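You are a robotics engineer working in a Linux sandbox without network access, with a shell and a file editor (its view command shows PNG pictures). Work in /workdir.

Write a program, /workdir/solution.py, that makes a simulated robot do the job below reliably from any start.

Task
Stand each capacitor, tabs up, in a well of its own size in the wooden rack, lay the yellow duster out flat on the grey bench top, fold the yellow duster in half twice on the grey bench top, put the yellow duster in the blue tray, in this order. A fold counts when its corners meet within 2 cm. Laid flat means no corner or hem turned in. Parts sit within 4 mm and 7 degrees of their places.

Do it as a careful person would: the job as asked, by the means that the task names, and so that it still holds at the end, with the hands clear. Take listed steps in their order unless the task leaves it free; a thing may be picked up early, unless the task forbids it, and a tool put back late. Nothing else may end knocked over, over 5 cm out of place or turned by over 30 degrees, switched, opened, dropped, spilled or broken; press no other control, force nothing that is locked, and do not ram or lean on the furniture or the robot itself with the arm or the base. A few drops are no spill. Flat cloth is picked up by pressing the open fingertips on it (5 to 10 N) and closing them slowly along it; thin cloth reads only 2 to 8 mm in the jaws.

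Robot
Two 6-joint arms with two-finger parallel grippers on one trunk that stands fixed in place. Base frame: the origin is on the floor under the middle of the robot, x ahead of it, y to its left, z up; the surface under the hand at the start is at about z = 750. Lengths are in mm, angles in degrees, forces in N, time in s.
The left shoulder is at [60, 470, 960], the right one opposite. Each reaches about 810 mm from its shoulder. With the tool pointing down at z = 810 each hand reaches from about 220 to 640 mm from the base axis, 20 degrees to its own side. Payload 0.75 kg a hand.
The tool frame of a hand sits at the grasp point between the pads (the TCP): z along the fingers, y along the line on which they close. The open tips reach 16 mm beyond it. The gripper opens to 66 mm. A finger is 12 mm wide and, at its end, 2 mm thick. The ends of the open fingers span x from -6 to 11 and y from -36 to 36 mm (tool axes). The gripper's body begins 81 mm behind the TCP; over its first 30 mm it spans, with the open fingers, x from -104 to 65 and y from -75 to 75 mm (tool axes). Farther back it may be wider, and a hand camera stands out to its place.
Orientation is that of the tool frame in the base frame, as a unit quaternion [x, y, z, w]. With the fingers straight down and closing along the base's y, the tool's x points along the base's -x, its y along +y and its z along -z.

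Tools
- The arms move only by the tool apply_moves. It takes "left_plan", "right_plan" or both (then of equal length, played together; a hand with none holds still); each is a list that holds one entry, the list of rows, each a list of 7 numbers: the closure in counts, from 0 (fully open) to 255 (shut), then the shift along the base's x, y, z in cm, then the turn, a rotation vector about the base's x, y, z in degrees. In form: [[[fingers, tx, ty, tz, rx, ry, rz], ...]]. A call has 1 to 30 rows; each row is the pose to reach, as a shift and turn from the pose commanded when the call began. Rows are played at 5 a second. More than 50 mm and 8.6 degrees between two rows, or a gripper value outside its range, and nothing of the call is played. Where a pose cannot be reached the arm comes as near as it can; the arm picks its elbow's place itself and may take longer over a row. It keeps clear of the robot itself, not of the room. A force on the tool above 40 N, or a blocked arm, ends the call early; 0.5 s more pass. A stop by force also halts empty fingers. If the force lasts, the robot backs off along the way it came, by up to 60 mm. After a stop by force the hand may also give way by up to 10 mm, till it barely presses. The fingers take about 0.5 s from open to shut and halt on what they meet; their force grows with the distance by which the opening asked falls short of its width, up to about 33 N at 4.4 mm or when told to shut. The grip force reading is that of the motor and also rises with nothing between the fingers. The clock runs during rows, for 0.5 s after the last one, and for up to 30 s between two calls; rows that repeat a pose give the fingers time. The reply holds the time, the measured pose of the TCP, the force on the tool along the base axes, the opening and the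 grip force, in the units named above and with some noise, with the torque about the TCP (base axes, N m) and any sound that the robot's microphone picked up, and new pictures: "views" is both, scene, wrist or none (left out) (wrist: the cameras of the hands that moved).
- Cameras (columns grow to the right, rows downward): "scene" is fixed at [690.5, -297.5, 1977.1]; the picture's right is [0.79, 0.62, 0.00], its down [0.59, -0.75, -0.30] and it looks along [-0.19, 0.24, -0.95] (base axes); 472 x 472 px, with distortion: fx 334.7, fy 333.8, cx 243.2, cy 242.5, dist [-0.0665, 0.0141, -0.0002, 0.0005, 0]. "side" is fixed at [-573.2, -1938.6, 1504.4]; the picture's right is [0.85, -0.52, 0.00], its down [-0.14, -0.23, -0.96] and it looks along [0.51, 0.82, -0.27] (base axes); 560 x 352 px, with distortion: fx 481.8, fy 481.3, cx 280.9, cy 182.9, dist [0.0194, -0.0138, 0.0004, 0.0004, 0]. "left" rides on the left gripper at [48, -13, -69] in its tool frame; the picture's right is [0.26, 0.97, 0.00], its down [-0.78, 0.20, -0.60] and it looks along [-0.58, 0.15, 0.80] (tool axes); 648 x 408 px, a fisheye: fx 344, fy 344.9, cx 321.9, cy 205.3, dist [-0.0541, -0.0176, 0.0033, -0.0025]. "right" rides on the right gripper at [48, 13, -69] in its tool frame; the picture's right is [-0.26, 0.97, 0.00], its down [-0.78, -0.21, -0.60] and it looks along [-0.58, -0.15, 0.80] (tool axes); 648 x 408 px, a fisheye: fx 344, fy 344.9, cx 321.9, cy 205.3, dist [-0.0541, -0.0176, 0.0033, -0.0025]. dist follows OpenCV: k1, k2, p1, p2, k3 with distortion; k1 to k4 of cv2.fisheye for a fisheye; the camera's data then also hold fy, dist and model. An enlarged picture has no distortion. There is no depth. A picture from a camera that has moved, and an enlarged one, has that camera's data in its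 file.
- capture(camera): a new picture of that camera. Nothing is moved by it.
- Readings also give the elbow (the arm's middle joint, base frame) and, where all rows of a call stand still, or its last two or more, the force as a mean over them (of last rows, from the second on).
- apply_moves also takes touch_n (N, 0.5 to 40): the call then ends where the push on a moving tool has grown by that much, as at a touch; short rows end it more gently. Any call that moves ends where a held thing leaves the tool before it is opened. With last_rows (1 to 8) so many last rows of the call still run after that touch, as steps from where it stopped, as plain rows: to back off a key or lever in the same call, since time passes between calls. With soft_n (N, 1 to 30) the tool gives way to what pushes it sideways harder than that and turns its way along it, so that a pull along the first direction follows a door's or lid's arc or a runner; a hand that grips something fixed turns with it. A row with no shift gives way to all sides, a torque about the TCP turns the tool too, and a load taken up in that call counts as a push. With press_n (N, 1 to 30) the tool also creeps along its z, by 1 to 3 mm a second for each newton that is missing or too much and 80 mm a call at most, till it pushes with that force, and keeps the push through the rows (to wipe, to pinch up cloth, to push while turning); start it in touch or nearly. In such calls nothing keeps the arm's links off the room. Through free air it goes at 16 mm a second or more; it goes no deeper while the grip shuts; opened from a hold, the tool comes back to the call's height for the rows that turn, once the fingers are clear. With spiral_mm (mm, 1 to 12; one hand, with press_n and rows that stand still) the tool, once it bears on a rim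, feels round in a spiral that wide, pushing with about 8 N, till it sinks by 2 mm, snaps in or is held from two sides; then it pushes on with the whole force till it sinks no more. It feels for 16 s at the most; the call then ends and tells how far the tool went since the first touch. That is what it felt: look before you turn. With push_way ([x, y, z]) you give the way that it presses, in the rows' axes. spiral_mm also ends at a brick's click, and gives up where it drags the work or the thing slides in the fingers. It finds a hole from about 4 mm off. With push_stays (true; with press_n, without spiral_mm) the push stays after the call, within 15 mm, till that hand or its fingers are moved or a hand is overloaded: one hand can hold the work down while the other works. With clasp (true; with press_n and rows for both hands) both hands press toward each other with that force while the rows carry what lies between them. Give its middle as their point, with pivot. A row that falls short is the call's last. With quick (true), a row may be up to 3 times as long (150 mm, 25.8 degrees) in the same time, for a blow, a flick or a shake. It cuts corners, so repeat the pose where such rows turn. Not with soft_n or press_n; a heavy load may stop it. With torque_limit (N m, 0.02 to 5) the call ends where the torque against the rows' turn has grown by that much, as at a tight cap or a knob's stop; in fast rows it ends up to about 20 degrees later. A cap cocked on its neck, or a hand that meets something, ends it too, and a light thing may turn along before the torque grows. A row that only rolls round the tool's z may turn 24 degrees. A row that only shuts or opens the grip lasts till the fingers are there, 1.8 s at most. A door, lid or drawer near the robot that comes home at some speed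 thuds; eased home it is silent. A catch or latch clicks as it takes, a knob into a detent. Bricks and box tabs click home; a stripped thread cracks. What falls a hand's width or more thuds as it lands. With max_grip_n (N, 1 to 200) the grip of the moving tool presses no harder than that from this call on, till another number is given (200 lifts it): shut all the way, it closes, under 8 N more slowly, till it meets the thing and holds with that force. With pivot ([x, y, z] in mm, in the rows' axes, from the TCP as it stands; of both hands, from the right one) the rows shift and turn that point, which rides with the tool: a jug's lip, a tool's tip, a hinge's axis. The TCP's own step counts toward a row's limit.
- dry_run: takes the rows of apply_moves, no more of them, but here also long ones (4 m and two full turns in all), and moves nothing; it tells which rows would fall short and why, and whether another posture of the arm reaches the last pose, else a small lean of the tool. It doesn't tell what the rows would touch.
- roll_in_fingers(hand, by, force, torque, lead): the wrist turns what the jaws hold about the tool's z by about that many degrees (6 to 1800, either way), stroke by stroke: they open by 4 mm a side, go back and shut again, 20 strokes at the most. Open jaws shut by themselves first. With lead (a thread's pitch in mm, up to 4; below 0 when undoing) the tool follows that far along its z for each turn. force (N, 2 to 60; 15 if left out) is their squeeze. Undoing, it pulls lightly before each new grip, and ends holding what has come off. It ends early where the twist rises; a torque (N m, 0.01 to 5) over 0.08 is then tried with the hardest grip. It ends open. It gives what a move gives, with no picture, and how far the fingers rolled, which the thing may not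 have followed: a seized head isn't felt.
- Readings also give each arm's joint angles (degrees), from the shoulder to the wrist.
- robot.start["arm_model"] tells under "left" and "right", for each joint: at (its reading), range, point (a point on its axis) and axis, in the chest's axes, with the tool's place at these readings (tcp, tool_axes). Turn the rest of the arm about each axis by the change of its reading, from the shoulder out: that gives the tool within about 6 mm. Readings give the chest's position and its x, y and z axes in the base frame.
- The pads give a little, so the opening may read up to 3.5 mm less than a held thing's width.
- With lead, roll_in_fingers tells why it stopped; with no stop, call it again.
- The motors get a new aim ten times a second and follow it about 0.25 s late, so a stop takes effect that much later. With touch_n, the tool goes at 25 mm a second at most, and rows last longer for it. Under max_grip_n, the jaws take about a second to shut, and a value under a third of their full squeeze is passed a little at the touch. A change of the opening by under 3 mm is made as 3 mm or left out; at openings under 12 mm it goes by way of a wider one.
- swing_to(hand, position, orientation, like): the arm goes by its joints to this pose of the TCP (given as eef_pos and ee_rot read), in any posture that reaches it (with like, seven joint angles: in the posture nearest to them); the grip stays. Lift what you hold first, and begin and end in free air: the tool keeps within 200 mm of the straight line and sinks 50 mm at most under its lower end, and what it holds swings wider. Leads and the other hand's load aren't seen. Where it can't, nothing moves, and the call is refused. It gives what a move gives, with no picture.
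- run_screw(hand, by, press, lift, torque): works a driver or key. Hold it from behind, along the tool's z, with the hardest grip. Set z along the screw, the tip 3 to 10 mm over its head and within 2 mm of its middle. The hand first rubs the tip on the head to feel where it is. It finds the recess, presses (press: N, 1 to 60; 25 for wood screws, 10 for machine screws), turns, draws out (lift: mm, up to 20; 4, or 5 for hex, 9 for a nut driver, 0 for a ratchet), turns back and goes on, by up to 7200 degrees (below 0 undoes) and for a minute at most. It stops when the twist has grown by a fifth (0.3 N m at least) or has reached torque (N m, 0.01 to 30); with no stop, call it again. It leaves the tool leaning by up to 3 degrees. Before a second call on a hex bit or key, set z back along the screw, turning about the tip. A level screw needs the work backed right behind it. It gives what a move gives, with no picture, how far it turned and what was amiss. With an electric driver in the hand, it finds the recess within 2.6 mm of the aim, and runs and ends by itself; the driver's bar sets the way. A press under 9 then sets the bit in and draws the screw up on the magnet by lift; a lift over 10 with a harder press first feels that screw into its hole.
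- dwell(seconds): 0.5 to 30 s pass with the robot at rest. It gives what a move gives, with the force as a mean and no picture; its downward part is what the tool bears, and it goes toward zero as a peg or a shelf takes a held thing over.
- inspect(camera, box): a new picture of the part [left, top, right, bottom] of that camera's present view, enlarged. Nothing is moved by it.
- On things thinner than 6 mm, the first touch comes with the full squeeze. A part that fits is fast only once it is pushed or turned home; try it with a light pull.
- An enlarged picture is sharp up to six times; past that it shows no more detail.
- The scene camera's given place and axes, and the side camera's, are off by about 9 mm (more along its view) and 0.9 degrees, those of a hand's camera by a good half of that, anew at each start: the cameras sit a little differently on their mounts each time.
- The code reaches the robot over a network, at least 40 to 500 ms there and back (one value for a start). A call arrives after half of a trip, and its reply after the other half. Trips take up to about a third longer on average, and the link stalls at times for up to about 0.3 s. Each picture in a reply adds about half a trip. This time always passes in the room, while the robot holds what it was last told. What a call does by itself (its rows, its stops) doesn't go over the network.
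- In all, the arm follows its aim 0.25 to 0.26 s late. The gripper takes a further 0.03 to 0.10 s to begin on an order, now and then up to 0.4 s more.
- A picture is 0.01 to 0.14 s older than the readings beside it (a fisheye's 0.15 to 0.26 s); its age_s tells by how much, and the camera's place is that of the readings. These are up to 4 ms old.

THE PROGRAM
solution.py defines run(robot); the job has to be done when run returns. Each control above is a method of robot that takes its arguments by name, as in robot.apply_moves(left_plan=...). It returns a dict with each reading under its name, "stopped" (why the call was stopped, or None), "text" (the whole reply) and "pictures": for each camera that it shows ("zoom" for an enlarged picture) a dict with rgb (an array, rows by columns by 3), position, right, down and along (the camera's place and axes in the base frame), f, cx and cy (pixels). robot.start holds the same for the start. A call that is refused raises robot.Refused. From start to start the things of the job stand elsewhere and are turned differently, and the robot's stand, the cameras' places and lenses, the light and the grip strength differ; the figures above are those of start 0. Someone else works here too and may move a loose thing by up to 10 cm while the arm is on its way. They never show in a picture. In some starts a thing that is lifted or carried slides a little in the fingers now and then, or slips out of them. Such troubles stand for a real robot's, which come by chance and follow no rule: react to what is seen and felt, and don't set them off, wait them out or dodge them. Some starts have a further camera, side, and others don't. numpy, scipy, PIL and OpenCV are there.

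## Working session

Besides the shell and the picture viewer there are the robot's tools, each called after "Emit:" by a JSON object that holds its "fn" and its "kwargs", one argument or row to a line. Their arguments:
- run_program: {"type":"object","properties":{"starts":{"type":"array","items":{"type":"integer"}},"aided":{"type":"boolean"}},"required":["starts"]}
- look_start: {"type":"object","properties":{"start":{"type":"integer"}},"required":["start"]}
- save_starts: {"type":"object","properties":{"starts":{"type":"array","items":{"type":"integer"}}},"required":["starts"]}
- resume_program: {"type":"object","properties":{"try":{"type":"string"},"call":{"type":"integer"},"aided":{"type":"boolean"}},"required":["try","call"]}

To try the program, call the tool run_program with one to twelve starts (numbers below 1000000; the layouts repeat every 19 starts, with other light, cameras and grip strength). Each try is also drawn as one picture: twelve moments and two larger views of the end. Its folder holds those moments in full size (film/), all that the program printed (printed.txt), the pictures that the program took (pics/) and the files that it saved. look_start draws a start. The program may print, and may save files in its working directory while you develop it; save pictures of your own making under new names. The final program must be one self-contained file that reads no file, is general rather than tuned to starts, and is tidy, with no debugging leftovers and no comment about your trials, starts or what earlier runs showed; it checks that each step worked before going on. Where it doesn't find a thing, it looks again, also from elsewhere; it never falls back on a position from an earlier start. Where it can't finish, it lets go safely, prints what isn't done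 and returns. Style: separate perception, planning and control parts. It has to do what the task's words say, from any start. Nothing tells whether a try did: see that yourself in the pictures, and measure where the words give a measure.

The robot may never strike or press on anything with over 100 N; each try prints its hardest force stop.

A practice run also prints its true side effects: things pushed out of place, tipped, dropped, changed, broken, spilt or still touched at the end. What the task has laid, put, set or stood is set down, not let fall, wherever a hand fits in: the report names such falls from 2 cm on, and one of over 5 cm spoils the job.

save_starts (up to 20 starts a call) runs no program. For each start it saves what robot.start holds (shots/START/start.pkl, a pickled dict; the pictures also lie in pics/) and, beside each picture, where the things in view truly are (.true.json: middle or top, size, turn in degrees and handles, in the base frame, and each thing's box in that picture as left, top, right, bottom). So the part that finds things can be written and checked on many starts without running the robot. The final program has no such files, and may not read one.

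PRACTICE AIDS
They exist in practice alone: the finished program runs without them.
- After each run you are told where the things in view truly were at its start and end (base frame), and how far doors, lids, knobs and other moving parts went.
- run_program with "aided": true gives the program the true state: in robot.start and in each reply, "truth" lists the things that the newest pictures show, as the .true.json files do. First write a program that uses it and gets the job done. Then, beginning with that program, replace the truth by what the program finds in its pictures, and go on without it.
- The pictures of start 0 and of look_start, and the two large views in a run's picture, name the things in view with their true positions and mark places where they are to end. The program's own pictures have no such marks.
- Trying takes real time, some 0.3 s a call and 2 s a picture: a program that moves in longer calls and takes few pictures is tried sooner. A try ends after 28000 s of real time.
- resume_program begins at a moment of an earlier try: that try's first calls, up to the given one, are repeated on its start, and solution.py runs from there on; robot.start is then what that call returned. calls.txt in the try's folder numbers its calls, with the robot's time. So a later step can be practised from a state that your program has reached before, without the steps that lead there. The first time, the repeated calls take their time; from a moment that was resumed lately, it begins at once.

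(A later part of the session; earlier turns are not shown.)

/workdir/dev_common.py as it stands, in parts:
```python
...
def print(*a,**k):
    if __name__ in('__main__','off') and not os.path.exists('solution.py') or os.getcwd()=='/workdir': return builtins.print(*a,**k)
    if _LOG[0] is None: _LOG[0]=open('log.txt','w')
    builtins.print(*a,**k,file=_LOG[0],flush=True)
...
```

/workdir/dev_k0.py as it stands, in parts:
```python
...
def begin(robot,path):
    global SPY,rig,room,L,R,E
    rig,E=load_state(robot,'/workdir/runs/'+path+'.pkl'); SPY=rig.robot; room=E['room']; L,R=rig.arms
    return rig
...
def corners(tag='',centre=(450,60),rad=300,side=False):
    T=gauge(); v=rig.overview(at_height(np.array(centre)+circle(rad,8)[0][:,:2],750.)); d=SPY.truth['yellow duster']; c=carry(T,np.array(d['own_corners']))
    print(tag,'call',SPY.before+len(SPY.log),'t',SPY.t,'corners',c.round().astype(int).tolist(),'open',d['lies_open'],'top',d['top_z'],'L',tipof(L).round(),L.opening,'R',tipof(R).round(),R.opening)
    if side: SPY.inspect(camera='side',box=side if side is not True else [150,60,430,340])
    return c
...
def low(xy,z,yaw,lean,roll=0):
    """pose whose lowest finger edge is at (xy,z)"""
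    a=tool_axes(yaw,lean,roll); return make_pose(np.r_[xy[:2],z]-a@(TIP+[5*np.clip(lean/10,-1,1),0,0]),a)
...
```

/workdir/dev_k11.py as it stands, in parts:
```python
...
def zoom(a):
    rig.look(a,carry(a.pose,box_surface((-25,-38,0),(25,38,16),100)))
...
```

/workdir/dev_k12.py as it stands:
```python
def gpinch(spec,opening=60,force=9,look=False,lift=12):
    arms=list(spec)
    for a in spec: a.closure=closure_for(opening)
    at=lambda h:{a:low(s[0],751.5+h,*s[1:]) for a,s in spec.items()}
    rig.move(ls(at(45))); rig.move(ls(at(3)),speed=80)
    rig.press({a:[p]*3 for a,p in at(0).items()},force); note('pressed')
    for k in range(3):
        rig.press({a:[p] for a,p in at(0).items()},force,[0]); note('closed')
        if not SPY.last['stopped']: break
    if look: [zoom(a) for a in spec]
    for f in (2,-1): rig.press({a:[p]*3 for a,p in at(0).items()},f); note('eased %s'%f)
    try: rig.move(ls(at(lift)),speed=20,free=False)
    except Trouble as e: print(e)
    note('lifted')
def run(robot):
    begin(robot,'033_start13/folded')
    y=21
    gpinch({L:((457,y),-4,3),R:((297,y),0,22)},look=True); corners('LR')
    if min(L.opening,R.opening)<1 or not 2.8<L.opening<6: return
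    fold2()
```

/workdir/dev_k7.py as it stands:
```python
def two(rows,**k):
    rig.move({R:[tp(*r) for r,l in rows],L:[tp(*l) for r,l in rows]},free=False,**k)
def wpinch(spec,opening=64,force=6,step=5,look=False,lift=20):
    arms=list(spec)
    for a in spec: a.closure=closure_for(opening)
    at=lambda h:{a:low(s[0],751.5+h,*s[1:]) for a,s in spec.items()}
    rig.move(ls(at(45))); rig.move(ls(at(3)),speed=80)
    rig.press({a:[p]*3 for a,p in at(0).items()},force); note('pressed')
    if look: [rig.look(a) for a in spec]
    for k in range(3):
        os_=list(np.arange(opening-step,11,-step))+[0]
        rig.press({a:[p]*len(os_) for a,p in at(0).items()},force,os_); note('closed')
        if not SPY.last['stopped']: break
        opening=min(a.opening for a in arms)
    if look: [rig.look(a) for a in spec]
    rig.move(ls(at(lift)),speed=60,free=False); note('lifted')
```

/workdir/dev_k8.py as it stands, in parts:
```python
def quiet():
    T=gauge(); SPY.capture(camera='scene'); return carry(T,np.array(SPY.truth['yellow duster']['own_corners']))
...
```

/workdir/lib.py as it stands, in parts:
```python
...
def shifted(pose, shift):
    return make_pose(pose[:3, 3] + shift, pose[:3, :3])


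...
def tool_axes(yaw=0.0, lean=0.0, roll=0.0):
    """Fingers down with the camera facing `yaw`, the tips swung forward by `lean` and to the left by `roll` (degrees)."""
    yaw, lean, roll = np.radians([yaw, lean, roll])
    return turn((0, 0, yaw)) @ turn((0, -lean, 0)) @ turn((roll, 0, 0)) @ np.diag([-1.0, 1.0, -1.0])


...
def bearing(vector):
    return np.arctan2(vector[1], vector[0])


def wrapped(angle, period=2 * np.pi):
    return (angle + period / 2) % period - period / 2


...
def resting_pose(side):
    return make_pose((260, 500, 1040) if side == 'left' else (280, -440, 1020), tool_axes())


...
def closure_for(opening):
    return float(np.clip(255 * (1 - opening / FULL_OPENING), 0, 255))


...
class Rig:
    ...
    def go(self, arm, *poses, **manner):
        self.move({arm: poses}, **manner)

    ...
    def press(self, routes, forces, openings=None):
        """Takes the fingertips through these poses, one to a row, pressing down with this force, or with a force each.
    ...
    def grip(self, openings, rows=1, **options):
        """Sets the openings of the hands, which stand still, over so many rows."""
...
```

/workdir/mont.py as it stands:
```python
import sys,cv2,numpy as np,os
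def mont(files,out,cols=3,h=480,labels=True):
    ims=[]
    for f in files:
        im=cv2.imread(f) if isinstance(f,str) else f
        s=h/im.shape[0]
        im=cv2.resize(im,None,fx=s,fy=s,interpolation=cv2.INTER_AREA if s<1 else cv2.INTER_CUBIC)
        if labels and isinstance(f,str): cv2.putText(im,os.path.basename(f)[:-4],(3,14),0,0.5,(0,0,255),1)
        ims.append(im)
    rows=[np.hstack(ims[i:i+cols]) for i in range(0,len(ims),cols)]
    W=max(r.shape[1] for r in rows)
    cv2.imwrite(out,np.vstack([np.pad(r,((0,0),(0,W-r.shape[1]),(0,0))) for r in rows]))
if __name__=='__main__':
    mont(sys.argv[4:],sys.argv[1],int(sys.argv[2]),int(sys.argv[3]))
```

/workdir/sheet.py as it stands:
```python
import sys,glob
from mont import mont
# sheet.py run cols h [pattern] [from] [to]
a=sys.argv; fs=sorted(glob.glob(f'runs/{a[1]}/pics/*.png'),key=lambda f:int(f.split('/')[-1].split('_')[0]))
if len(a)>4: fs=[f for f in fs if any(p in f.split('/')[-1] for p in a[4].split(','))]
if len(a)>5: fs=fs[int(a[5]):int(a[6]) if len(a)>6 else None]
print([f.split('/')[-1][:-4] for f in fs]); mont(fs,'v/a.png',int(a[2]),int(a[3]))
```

```bash
cd /workdir && cat runs/046_start13/log.txt runs/047_start13/log.txt | sed 's/l op.*\] r op/r op/; s/L \[.*R \[/R [/'; python3 sheet.py 046_start13 5 300 zoom 1; cp v/a.png v/b.png;  python3 sheet.py 047_start13 5 300 zoom 1; python3 -c "
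import cv2,numpy as np
a,b=cv2.imread('v/b.png'),cv2.imread('v/a.png'); w=max(a.shape[1],b.shape[1]); p=lambda i:np.pad(i,((0,0),(0,w-i.shape[1]),(0,0)))
cv2.imwrite('v/a.png',np.vstack([p(a),p(b)]))"
```

```text
    pressed t 678.4 stopped None r op 40.2 gf 0.1 F [10.7, 15.9, 19.1] tip [ 381.5    0.8  753.3]
    closed t 684.1 stopped None r op 4.9 gf 4.9 F [-3.7, -5.5, 18.9] tip [381.2  -1.9 752.6]
    eased 2 t 685.6 stopped None r op 4.6 gf 4.5 F [-1.1, -3.0, 13.6] tip [381.4  -1.7 752.7]
    eased -1 t 686.9 stopped None r op 1.9 gf 33.4 F [-3.9, -6.5, -5.8] tip [ 384.2    1.4  755.9]
    lifted t 688.6 stopped None r op 1.9 gf 32.5 F [-7.3, -11.2, -1.8] tip [382.4  -3.6 760.7]
pinched call 421 t 688.6 corners [[486, 86, 754], [476, 84, 759], [481, 107, 761], [482, 102, 756]] open 0.25 top 791.0 R [382.  -4. 761.] 1.9
    spread 24
mid call 423 t 692.1 corners [[503, -4, 754], [491, -55, 755], [492, 14, 761], [494, 9, 757]] open 0.27 top 829.0 R [ 450. -161.  812.] 1.9
    spread 69
in call 425 t 695.5 corners [[523, -152, 759], [505, -211, 759], [512, -143, 775], [513, -143, 772]] open 0.29 top 786.0 R [ 449. -325.  768.] 1.9
    spread 70
end call 428 t 701.2 corners [[523, -152, 759], [505, -211, 759], [512, -143, 774], [513, -143, 772]] open 0.3 top 785.0 R [ 279. -440. 1002.] 20.0
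    spread 70
    pressed t 678.3 stopped None r op 30.2 gf 0.1 F [7.9, 11.5, 17.1] tip [381.9 -14.2 752.8]
    closed t 679.4 stopped None r op 4.1 gf 32.7 F [5.7, 8.1, 16.9] tip [381.9 -14.5 752.6]
    eased 2 t 681.0 stopped None r op 4.1 gf 33.1 F [8.7, 12.5, 12.7] tip [382.  -14.5 752.7]
    eased -1 t 682.2 stopped None r op 3.8 gf 33.0 F [-0.9, -1.0, -5.9] tip [383.  -14.2 754.5]
    lifted t 684.1 stopped None r op 3.8 gf 32.7 F [6.6, 10.7, -1.1] tip [384.4 -15.8 763.3]
pinched call 421 t 684.1 corners [[476, 92, 754], [462, 94, 758], [468, 114, 760], [470, 107, 755]] open 0.24 top 800.0 R [384. -16. 763.] 3.8
    spread 24
mid call 423 t 687.5 corners [[545, -73, 753], [530, -74, 758], [537, -53, 758], [539, -59, 754]] open 0.2 top 844.0 R [ 450. -161.  814.] 3.8
    spread 22
in call 425 t 690.8 corners [[548, -208, 758], [532, -218, 761], [541, -197, 768], [543, -200, 762]] open 0.23 top 796.0 R [ 450. -325.  768.] 3.8
    spread 24
end call 428 t 696.6 corners [[548, -207, 758], [533, -217, 761], [540, -196, 767], [543, -199, 762]] open 0.26 top 781.0 R [ 280. -440. 1004.] 19.7
    spread 23
['479_zoom', '483_zoom', '485_zoom', '487_zoom', '490_zoom']
['480_zoom', '484_zoom', '486_zoom', '488_zoom', '491_zoom']
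```

View /workdir/v/a.png

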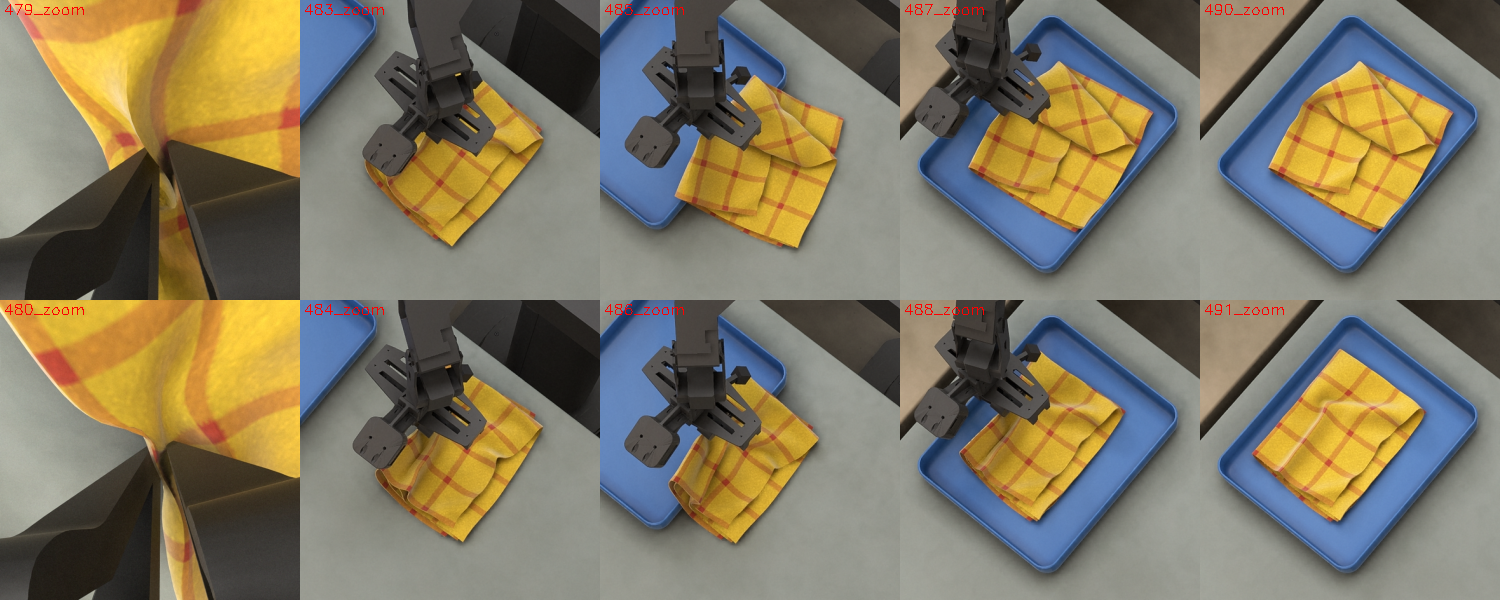

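```bash
cd /workdir
cat > dev_k15.py <<'E'
def show(tag,**k):
    c=corners(tag,**k); print('    spread',round(max(np.linalg.norm(a-b) for a in c for b in c))); return c
def straddle(a,edge,out,lean,depth,gap,bias,force=9,rows=1,lift=25):
    """edge point, outward unit; the closing axis is `out`"""
    op=depth+gap; mid=np.asarray(edge,float)[:2]+out[:2]*(gap-depth)/2
    yaws=[np.degrees(bearing(out))+s for s in(90,-90)]; want=np.degrees(bearing(np.r_[mid,0]-a.model.chain.shoulder))
    yaw=min(yaws,key=lambda y:abs(wrapped(np.radians(y-want))))
    roll=bias*(1 if tool_axes(yaw)[:2,1]@out[:2]<0 else -1)
    at=lambda h:low(mid,751.5+h,yaw,lean,roll)
    print('   outer finger lower by',round(float((at(0)[:3,1]*np.sign(at(0)[:2,1]@out[:2]))[2]*-op),1))
    a.closure=closure_for(op); rig.go(a,at(45)); rig.go(a,at(4),speed=80); rig.press({a:[at(0)]*3},force); zoom(a)
    os_=list(np.linspace(op,0,rows+1)[1:])
    for k in range(3):
        rig.press({a:[at(0)]*len(os_)},force,os_); os_=[0]
        if not SPY.last['stopped']: break
    o=[a.opening]; zoom(a)
    for f in (2,-1): rig.press({a:[at(0)]*3},f)
    o.append(a.opening)
    try: rig.go(a,at(lift),speed=40,free=False)
    except Trouble as e: print(e)
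    o.append(a.opening); zoom(a); print(a.side,np.round(edge),depth,gap,bias,'reads',o,a.grip_force)
    return at
def run(robot):
    begin(robot,'033_start13/folded')
    X=np.array([1.,0,0])
    for a,y,lean,depth,bias in ((L,125,8,26,6),(R,-95,8,38,6),(L,20,10,20,8)):
        c=quiet(); x=np.interp(y,c[[3,2],1],c[[3,2],0]) if y!=20 else 472
        at=straddle(a,(x,y),X,lean,depth,6,bias); print((quiet()-c).round().tolist())
        rig.go(a,shifted(at(6),(depth/2,0,0)),free=False); rig.grip({a:20}); rig.go(a,shifted(at(50),(depth,0,0)),resting_pose(a.side))
    corners('end',centre=(380,30),rad=190)
E
python3 build.py dev_k0.py dev_k6.py dev_k7.py dev_k8.py dev_k9.py dev_k11.py dev_k12.py dev_k15.py
```

```text
(no output)
```

Emit:
{"fn": "resume_program", "kwargs": {
  "try": "runs/033_start13",
  "call": 388,
  "aided": true
}}

```text
start 13: the program crashed; ended at 681 s after 31 calls; force stops 0; side effects: none; picture: runs/048_start13/film.png
truly, at the start (base frame, mm): wooden capacitor rack middle [621.0, 366.0, 764.0], turned -72.0 degrees; blue capacitor middle [427.0, 353.0, 782.0], turned -123.0 degrees; blue capacitor middle [353.0, 551.0, 782.0], turned -109.0 degrees; white capacitor middle [352.0, 221.0, 785.0], turned -55.0 degrees; white capacitor middle [349.0, 462.0, 785.0], turned -62.0 degrees; silver capacitor middle [417.0, 456.0, 789.0], turned -81.0 degrees; silver capacitor middle [478.0, 445.0, 789.0], turned -80.0 degrees; black capacitor middle [476.0, 505.0, 793.0], turned -93.0 degrees; black capacitor middle [310.0, 282.0, 793.0], turned -96.0 degrees; yellow duster middle [431.0, 66.0, 768.0], its own corners [[517.0, 90.0, 751.0], [569.0, 37.0, 763.0], [298.0, 75.0, 752.0], [399.0, 164.0, 751.0]], 26%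 lying open; grey bench top top [600.0, 115.0, 750.0], turned 90.0 degrees; duster tray top [450.0, -250.0, 754.0], turned -90.0 degrees; blue tray middle [450.0, -250.0, 765.0], turned -90.0 degrees
truly, at the end (base frame, mm): wooden capacitor rack middle [622.0, 366.0, 764.0], turned -72.0 degrees; blue capacitor middle [630.0, 461.0, 790.0], turned -113.0 degrees; blue capacitor middle [575.0, 443.0, 790.0], turned -139.0 degrees; white capacitor middle [592.0, 392.0, 793.0], turned -25.0 degrees; white capacitor middle [647.0, 409.0, 793.0], turned -52.0 degrees; silver capacitor middle [608.0, 337.0, 797.0], turned -89.0 degrees; silver capacitor middle [664.0, 354.0, 797.0], turned -111.0 degrees; black capacitor middle [682.0, 296.0, 801.0], turned -73.0 degrees; black capacitor middle [627.0, 278.0, 801.0], turned -117.0 degrees; yellow duster middle [401.0, 29.0, 753.0], its own corners [[506.0, -112.0, 757.0], [494.0, 166.0, 751.0], [486.0, 178.0, 751.0], [489.0, -108.0, 755.0]], 50% lying open; grey bench top top [600.0, 115.0, 750.0], turned 90.0 degrees; duster tray top [450.0, -250.0, 754.0], turned -90.0 degrees; blue tray middle [450.0, -250.0, 765.0], turned -90.0 degrees; wire brush middle [380.0, -750.0, 770.0], turned 160.0 degrees; steel motor plate middle [120.0, -750.0, 753.0], turned 90.0 degrees
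Traceback (most recent call last):
  File "solution.py", line 2163, in run
    at=straddle(a,(x,y),X,lean,depth,6,bias); print((quiet()-c).round().tolist())
  File "solution.py", line 2146, in straddle
    a.closure=closure_for(op); rig.go(a,at(45)); rig.go(a,at(4),speed=80); rig.press({a:[at(0)]*3},force); zoom(a)
                               ~~~~~~^^^^^^^^^^
  File "solution.py", line 1477, in go
    self.move({arm: poses}, **manner)
    ~~~~~~~~~^^^^^^^^^^^^^^^^^^^^^^^^
  File "solution.py", line 1460, in move
    tracks = [arm.joints_along(poses) for arm, poses in zip(arms, timed)]
              ~~~~~~~~~~~~~~~~^^^^^^^
  File "solution.py", line 1348, in joints_along
    raise Trouble(f'the {self.side} arm does not reach {np.round(pose[:3, 3])}')
<run_path>.Trouble: the left arm does not reach [ 467.   16.  813.]
```

```bash
cd /workdir && cat runs/048_start13/log.txt; python3 sheet.py 048_start13 5 280 zoom 1
```

```text
   outer finger lower by 3.3
left [ 471.  125.] 26 6 6 reads [9.2, 2.2, 2.2] 33.1
[[3.0, 7.0, 1.0], [10.0, -16.0, 28.0], [16.0, -2.0, 0.0], [3.0, 8.0, 0.0]]
   outer finger lower by 4.6
right [473. -95.] 38 6 6 reads [1.9, 1.9, 1.9] 33.4
[[-13.0, 4.0, 53.0], [2.0, -1.0, 0.0], [-1.0, -1.0, 0.0], [-12.0, 11.0, 37.0]]
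   outer finger lower by 3.6
['452_zoom', '454_zoom', '458_zoom', '467_zoom', '469_zoom', '473_zoom']
```

View /workdir/v/a.png

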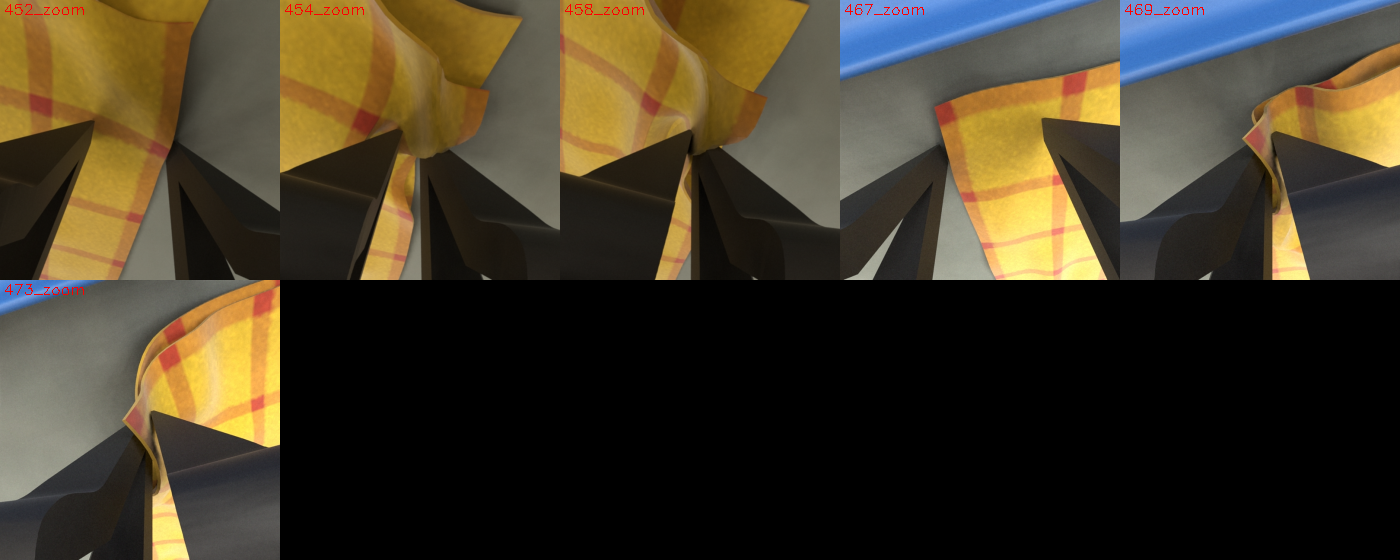

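```bash
cd /workdir; ls; wc -l src/*.py; ls runs | tail -8; cat dev_k15.py dev_k0.py dev_k12.py
```

```text
an1.py
an10.py
an11.py
an12.py
an13.py
an14.py
an15.py
an16.py
an17.py
an18.py
an19.py
an2.py
an20.py
an21.py
an22.py
an23.py
an24.py
an25.py
an26.py
an27.py
an28.py
an29.py
an3.py
an30.py
an31.py
an32.py
an33.py
an4.py
an5.py
an6.py
an7.py
an8.py
an9.py
build.py
cal.pkl
cal_0.pkl
cal_12.pkl
dev_c1.py
dev_caps.py
dev_common.py
dev_ctl.py
dev_d1.py
dev_k0.py
dev_k1.py
dev_k10.py
dev_k11.py
dev_k12.py
dev_k13.py
dev_k14.py
dev_k15.py
dev_k2.py
dev_k3.py
dev_k4.py
dev_k5.py
dev_k6.py
dev_k7.py
dev_k8.py
dev_k9.py
dev_p1.py
dev_survey.py
geo.py
lib.py
mont.py
off.py
pics
runs
sheet.py
shots
solution.py
src
start0
v
   56 src/a_head.py
  284 src/b_geometry.py
  303 src/c_perception.py
  171 src/d_capacitors.py
  112 src/e_duster.py
   92 src/f_calibration.py
  255 src/g_planning.py
  266 src/h_control.py
  104 src/j_survey.py
  185 src/k_racking.py
 1828 total
041_start13
042_start13
043_start13
044_start13
045_start13
046_start13
047_start13
048_start13
def show(tag,**k):
    c=corners(tag,**k); print('    spread',round(max(np.linalg.norm(a-b) for a in c for b in c))); return c
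def straddle(a,edge,out,lean,depth,gap,bias,force=9,rows=1,lift=25):
    """edge point, outward unit; the closing axis is `out`"""
    op=depth+gap; mid=np.asarray(edge,float)[:2]+out[:2]*(gap-depth)/2
    yaws=[np.degrees(bearing(out))+s for s in(90,-90)]; want=np.degrees(bearing(np.r_[mid,0]-a.model.chain.shoulder))
    yaw=min(yaws,key=lambda y:abs(wrapped(np.radians(y-want))))
    roll=bias*(1 if tool_axes(yaw)[:2,1]@out[:2]<0 else -1)
    at=lambda h:low(mid,751.5+h,yaw,lean,roll)
    print('   outer finger lower by',round(float((at(0)[:3,1]*np.sign(at(0)[:2,1]@out[:2]))[2]*-op),1))
    a.closure=closure_for(op); rig.go(a,at(45)); rig.go(a,at(4),speed=80); rig.press({a:[at(0)]*3},force); zoom(a)
    os_=list(np.linspace(op,0,rows+1)[1:])
    for k in range(3):
        rig.press({a:[at(0)]*len(os_)},force,os_); os_=[0]
        if not SPY.last['stopped']: break
    o=[a.opening]; zoom(a)
    for f in (2,-1): rig.press({a:[at(0)]*3},f)
    o.append(a.opening)
    try: rig.go(a,at(lift),speed=40,free=False)
    except Trouble as e: print(e)
    o.append(a.opening); zoom(a); print(a.side,np.round(edge),depth,gap,bias,'reads',o,a.grip_force)
    return at
def run(robot):
    begin(robot,'033_start13/folded')
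    X=np.array([1.,0,0])
    for a,y,lean,depth,bias in ((L,125,8,26,6),(R,-95,8,38,6),(L,20,10,20,8)):
        c=quiet(); x=np.interp(y,c[[3,2],1],c[[3,2],0]) if y!=20 else 472
        at=straddle(a,(x,y),X,lean,depth,6,bias); print((quiet()-c).round().tolist())
        rig.go(a,shifted(at(6),(depth/2,0,0)),free=False); rig.grip({a:20}); rig.go(a,shifted(at(50),(depth,0,0)),resting_pose(a.side))
    corners('end',centre=(380,30),rad=190)
TIP=np.array([2.,0,16])
def tp(p,yaw=0,lean=0,roll=0):
    a=tool_axes(yaw,lean,roll); return make_pose(np.asarray(p,float)-a@TIP,a)
def tipof(arm): return carry(arm.pose,TIP)
def begin(robot,path):
    global SPY,rig,room,L,R,E
    rig,E=load_state(robot,'/workdir/runs/'+path+'.pkl'); SPY=rig.robot; room=E['room']; L,R=rig.arms
    return rig
def gauge():
    if 'T' not in E:
        rig.overview(); rk=SPY.truth['wooden capacitor rack']; tr=SPY.truth['blue tray']
        a=np.array(rk['centre'][:2])-tr['centre'][:2]; b=room.rack[:2,3]-room.tray[:2,3]
        dy=bearing(b)-bearing(a); E['T']=level_pose(*room.rack[:2,3],0,dy)@inverse(level_pose(*rk['centre'][:2],0,0)); print('gauge',pose_change(E['T']))
    return E['T']
def corners(tag='',centre=(450,60),rad=300,side=False):
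    T=gauge(); v=rig.overview(at_height(np.array(centre)+circle(rad,8)[0][:,:2],750.)); d=SPY.truth['yellow duster']; c=carry(T,np.array(d['own_corners']))
    print(tag,'call',SPY.before+len(SPY.log),'t',SPY.t,'corners',c.round().astype(int).tolist(),'open',d['lies_open'],'top',d['top_z'],'L',tipof(L).round(),L.opening,'R',tipof(R).round(),R.opening)
    if side: SPY.inspect(camera='side',box=side if side is not True else [150,60,430,340])
    return c
def note(tag):
    r=SPY.last; print('   ',tag,'t',r.get('t'),'stopped',r.get('stopped'),*[f"{s[0]} op {r.get(s+'_gripper_width')} gf {r.get(s+'_gripper_force')} F {r.get(s+'_wrist_force')} tip {tipof(getattr(rig,s)).round(1)}" for s in('left','right')])
def pinch(spec,opening=36,over=6,rows=6,look=True):
    """spec: arm->(xy,yaw,lean)"""
    for a in spec: a.closure=closure_for(opening)
    at=lambda z:{a:[tp(at_height(np.asarray(p,float)[:2],750+z+5*np.sin(np.radians(abs(l)))),y,l)] for a,(p,y,l) in spec.items()}
    rig.move(at(60)); 
    if look: [rig.look(a) for a in spec]
    rig.move(at(8),speed=100); rig.move(at(-over),speed=30,free=False); note('pressed')
    if look: [rig.look(a) for a in spec]
    rig.grip({a:0 for a in spec},rows=rows); note('closed')
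    if SPY.last['stopped']: print(SPY.last['text'])
    if look: [rig.look(a) for a in spec]
def save(name): save_state(rig,name,**E)
def rel(arms,rows,**o):
    """raw rows relative to the command: rows=[(closure,dx,dy,dz mm)]"""
    r=rig._call('apply_moves',**{a.side+'_plan':[[[float(c),x/10,y/10,z/10,0,0,0] for c,x,y,z in rows]] for a in arms},**o)
    for a in arms: a.command=None; a.closure=rows[-1][0]
    return r
def ppinch(spec,opening=36,press=7,rows=5,look=True,hover=60):
    for a in spec: a.closure=closure_for(opening)
    at=lambda z:{a:[tp(at_height(np.asarray(s[0],float)[:2],750+z+5*np.sin(np.radians(abs(s[2])))),*s[1:])] for a,s in spec.items()}
    rig.move(at(hover)); rig.move(at(10),speed=100); rig.move(at(1),speed=30,free=False); note('touch')
    c0=closure_for(opening)
    rel(spec,[(c0,0,0,0)]*5,press_n=press,push_way=[0,0,-1]); note('pressed')
    if look: [rig.look(a) for a in spec]
    rel(spec,[(c,0,0,0) for c in np.linspace(c0,255,rows+1)[1:]],press_n=press,push_way=[0,0,-1]); note('closed')
    if SPY.last['stopped']: print(SPY.last['text'])
    if look: [rig.look(a) for a in spec]
    rel(spec,[(255,0,0,12),(255,0,0,25)]); note('lifted')
PLAYS=[]
_play0=Rig._play
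def _play(s,arms,rows,closures=None,**o):
    r=_play0(s,arms,rows,closures,**o)
    for a in arms:
        if a.command is not None: PLAYS.append((a.side,a.model.chain.backward(a.command,a.joints),a.joints,r[a.side+'_wrist_force'],r[a.side+'_wrist_torque']))
    return r
Rig._play=_play
def save(name): save_state(rig,name,**E); dump(PLAYS,'plays.pkl')
def qpinch(spec,opening=30,over=12,rows=4,look=False,hover=50):
    for a in spec: a.closure=closure_for(opening)
    at=lambda z:{a:[tp(at_height(np.asarray(s[0],float)[:2],752+z+5*np.sin(np.radians(abs(s[2])))),*s[1:])] for a,s in spec.items()}
    rig.move(at(hover)); rig.move(at(6),speed=100); rig.move(at(-over),speed=30,free=False); note('pressed')
    if look: [rig.look(a) for a in spec]
    rig.grip({a:0 for a in spec},rows=rows); note('closed')
    if SPY.last['stopped']: print(SPY.last['text'])
    if look: [rig.look(a) for a in spec]
    rig.move(at(15),speed=60,free=False)
def low(xy,z,yaw,lean,roll=0):
    """pose whose lowest finger edge is at (xy,z)"""
    a=tool_axes(yaw,lean,roll); return make_pose(np.r_[xy[:2],z]-a@(TIP+[5*np.clip(lean/10,-1,1),0,0]),a)
def jpinch(spec,opening=24,force=8,rows=3,look=False,hover=40,z=751.5,lift=15):
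    for a in spec: a.closure=closure_for(opening)
    at=lambda h:{a:low(s[0],z+h,*s[1:]) for a,s in spec.items()}
    ls=lambda d:{a:[p] for a,p in d.items()}
    rig.move(ls(at(hover))); rig.move(ls(at(3)),speed=80); note('over')
    rig.press(at(0),force); note('pressed')
    if look: [rig.look(a) for a in spec]
    rig.grip({a:0 for a in spec},rows=rows); note('closed')
    if SPY.last['stopped']: print(SPY.last['text'])
    if look: [rig.look(a) for a in spec]
    rig.move(ls(at(lift)),speed=60,free=False); note('lifted')
def ls(d): return {a:[p] for a,p in d.items()}
def kpinch(spec,opening=44,force=4,look=False,hover=40,z=751.5,lift=15,slide=1.0):
    """spec: arm->(inner finger xy, outward unit vec, yaw, lean)"""
    for a in spec: a.closure=closure_for(opening)
    at=lambda h,o:{a:low(s[0]+s[1]*(opening/2+slide*(o-opening)/2),z+h,*s[2:]) for a,s in spec.items()}
    rig.move(ls(at(hover,opening))); rig.move(ls(at(3,opening)),speed=80)
    rig.press({a:[p]*3 for a,p in at(0,opening).items()},force); note('pressed')
    if look: [rig.look(a) for a in spec]
    os_=list(np.arange(opening-5,11,-5))+[0,0,0,0]
    rig.press({a:[at(0,o)[a] for o in os_] for a in spec},force,os_); note('closed')
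    if SPY.last['stopped']: print(SPY.last['stopped'])
    if look: [rig.look(a) for a in spec]
    rig.move(ls(at(lift,0)),speed=60,free=False); note('lifted')
def gpinch(spec,opening=60,force=9,look=False,lift=12):
    arms=list(spec)
    for a in spec: a.closure=closure_for(opening)
    at=lambda h:{a:low(s[0],751.5+h,*s[1:]) for a,s in spec.items()}
    rig.move(ls(at(45))); rig.move(ls(at(3)),speed=80)
    rig.press({a:[p]*3 for a,p in at(0).items()},force); note('pressed')
    for k in range(3):
        rig.press({a:[p] for a,p in at(0).items()},force,[0]); note('closed')
        if not SPY.last['stopped']: break
    if look: [zoom(a) for a in spec]
    for f in (2,-1): rig.press({a:[p]*3 for a,p in at(0).items()},f); note('eased %s'%f)
    try: rig.move(ls(at(lift)),speed=20,free=False)
    except Trouble as e: print(e)
    note('lifted')
def run(robot):
    begin(robot,'033_start13/folded')
    y=21
    gpinch({L:((457,y),-4,3),R:((297,y),0,22)},look=True); corners('LR')
    if min(L.opening,R.opening)<1 or not 2.8<L.opening<6: return
    fold2()
```

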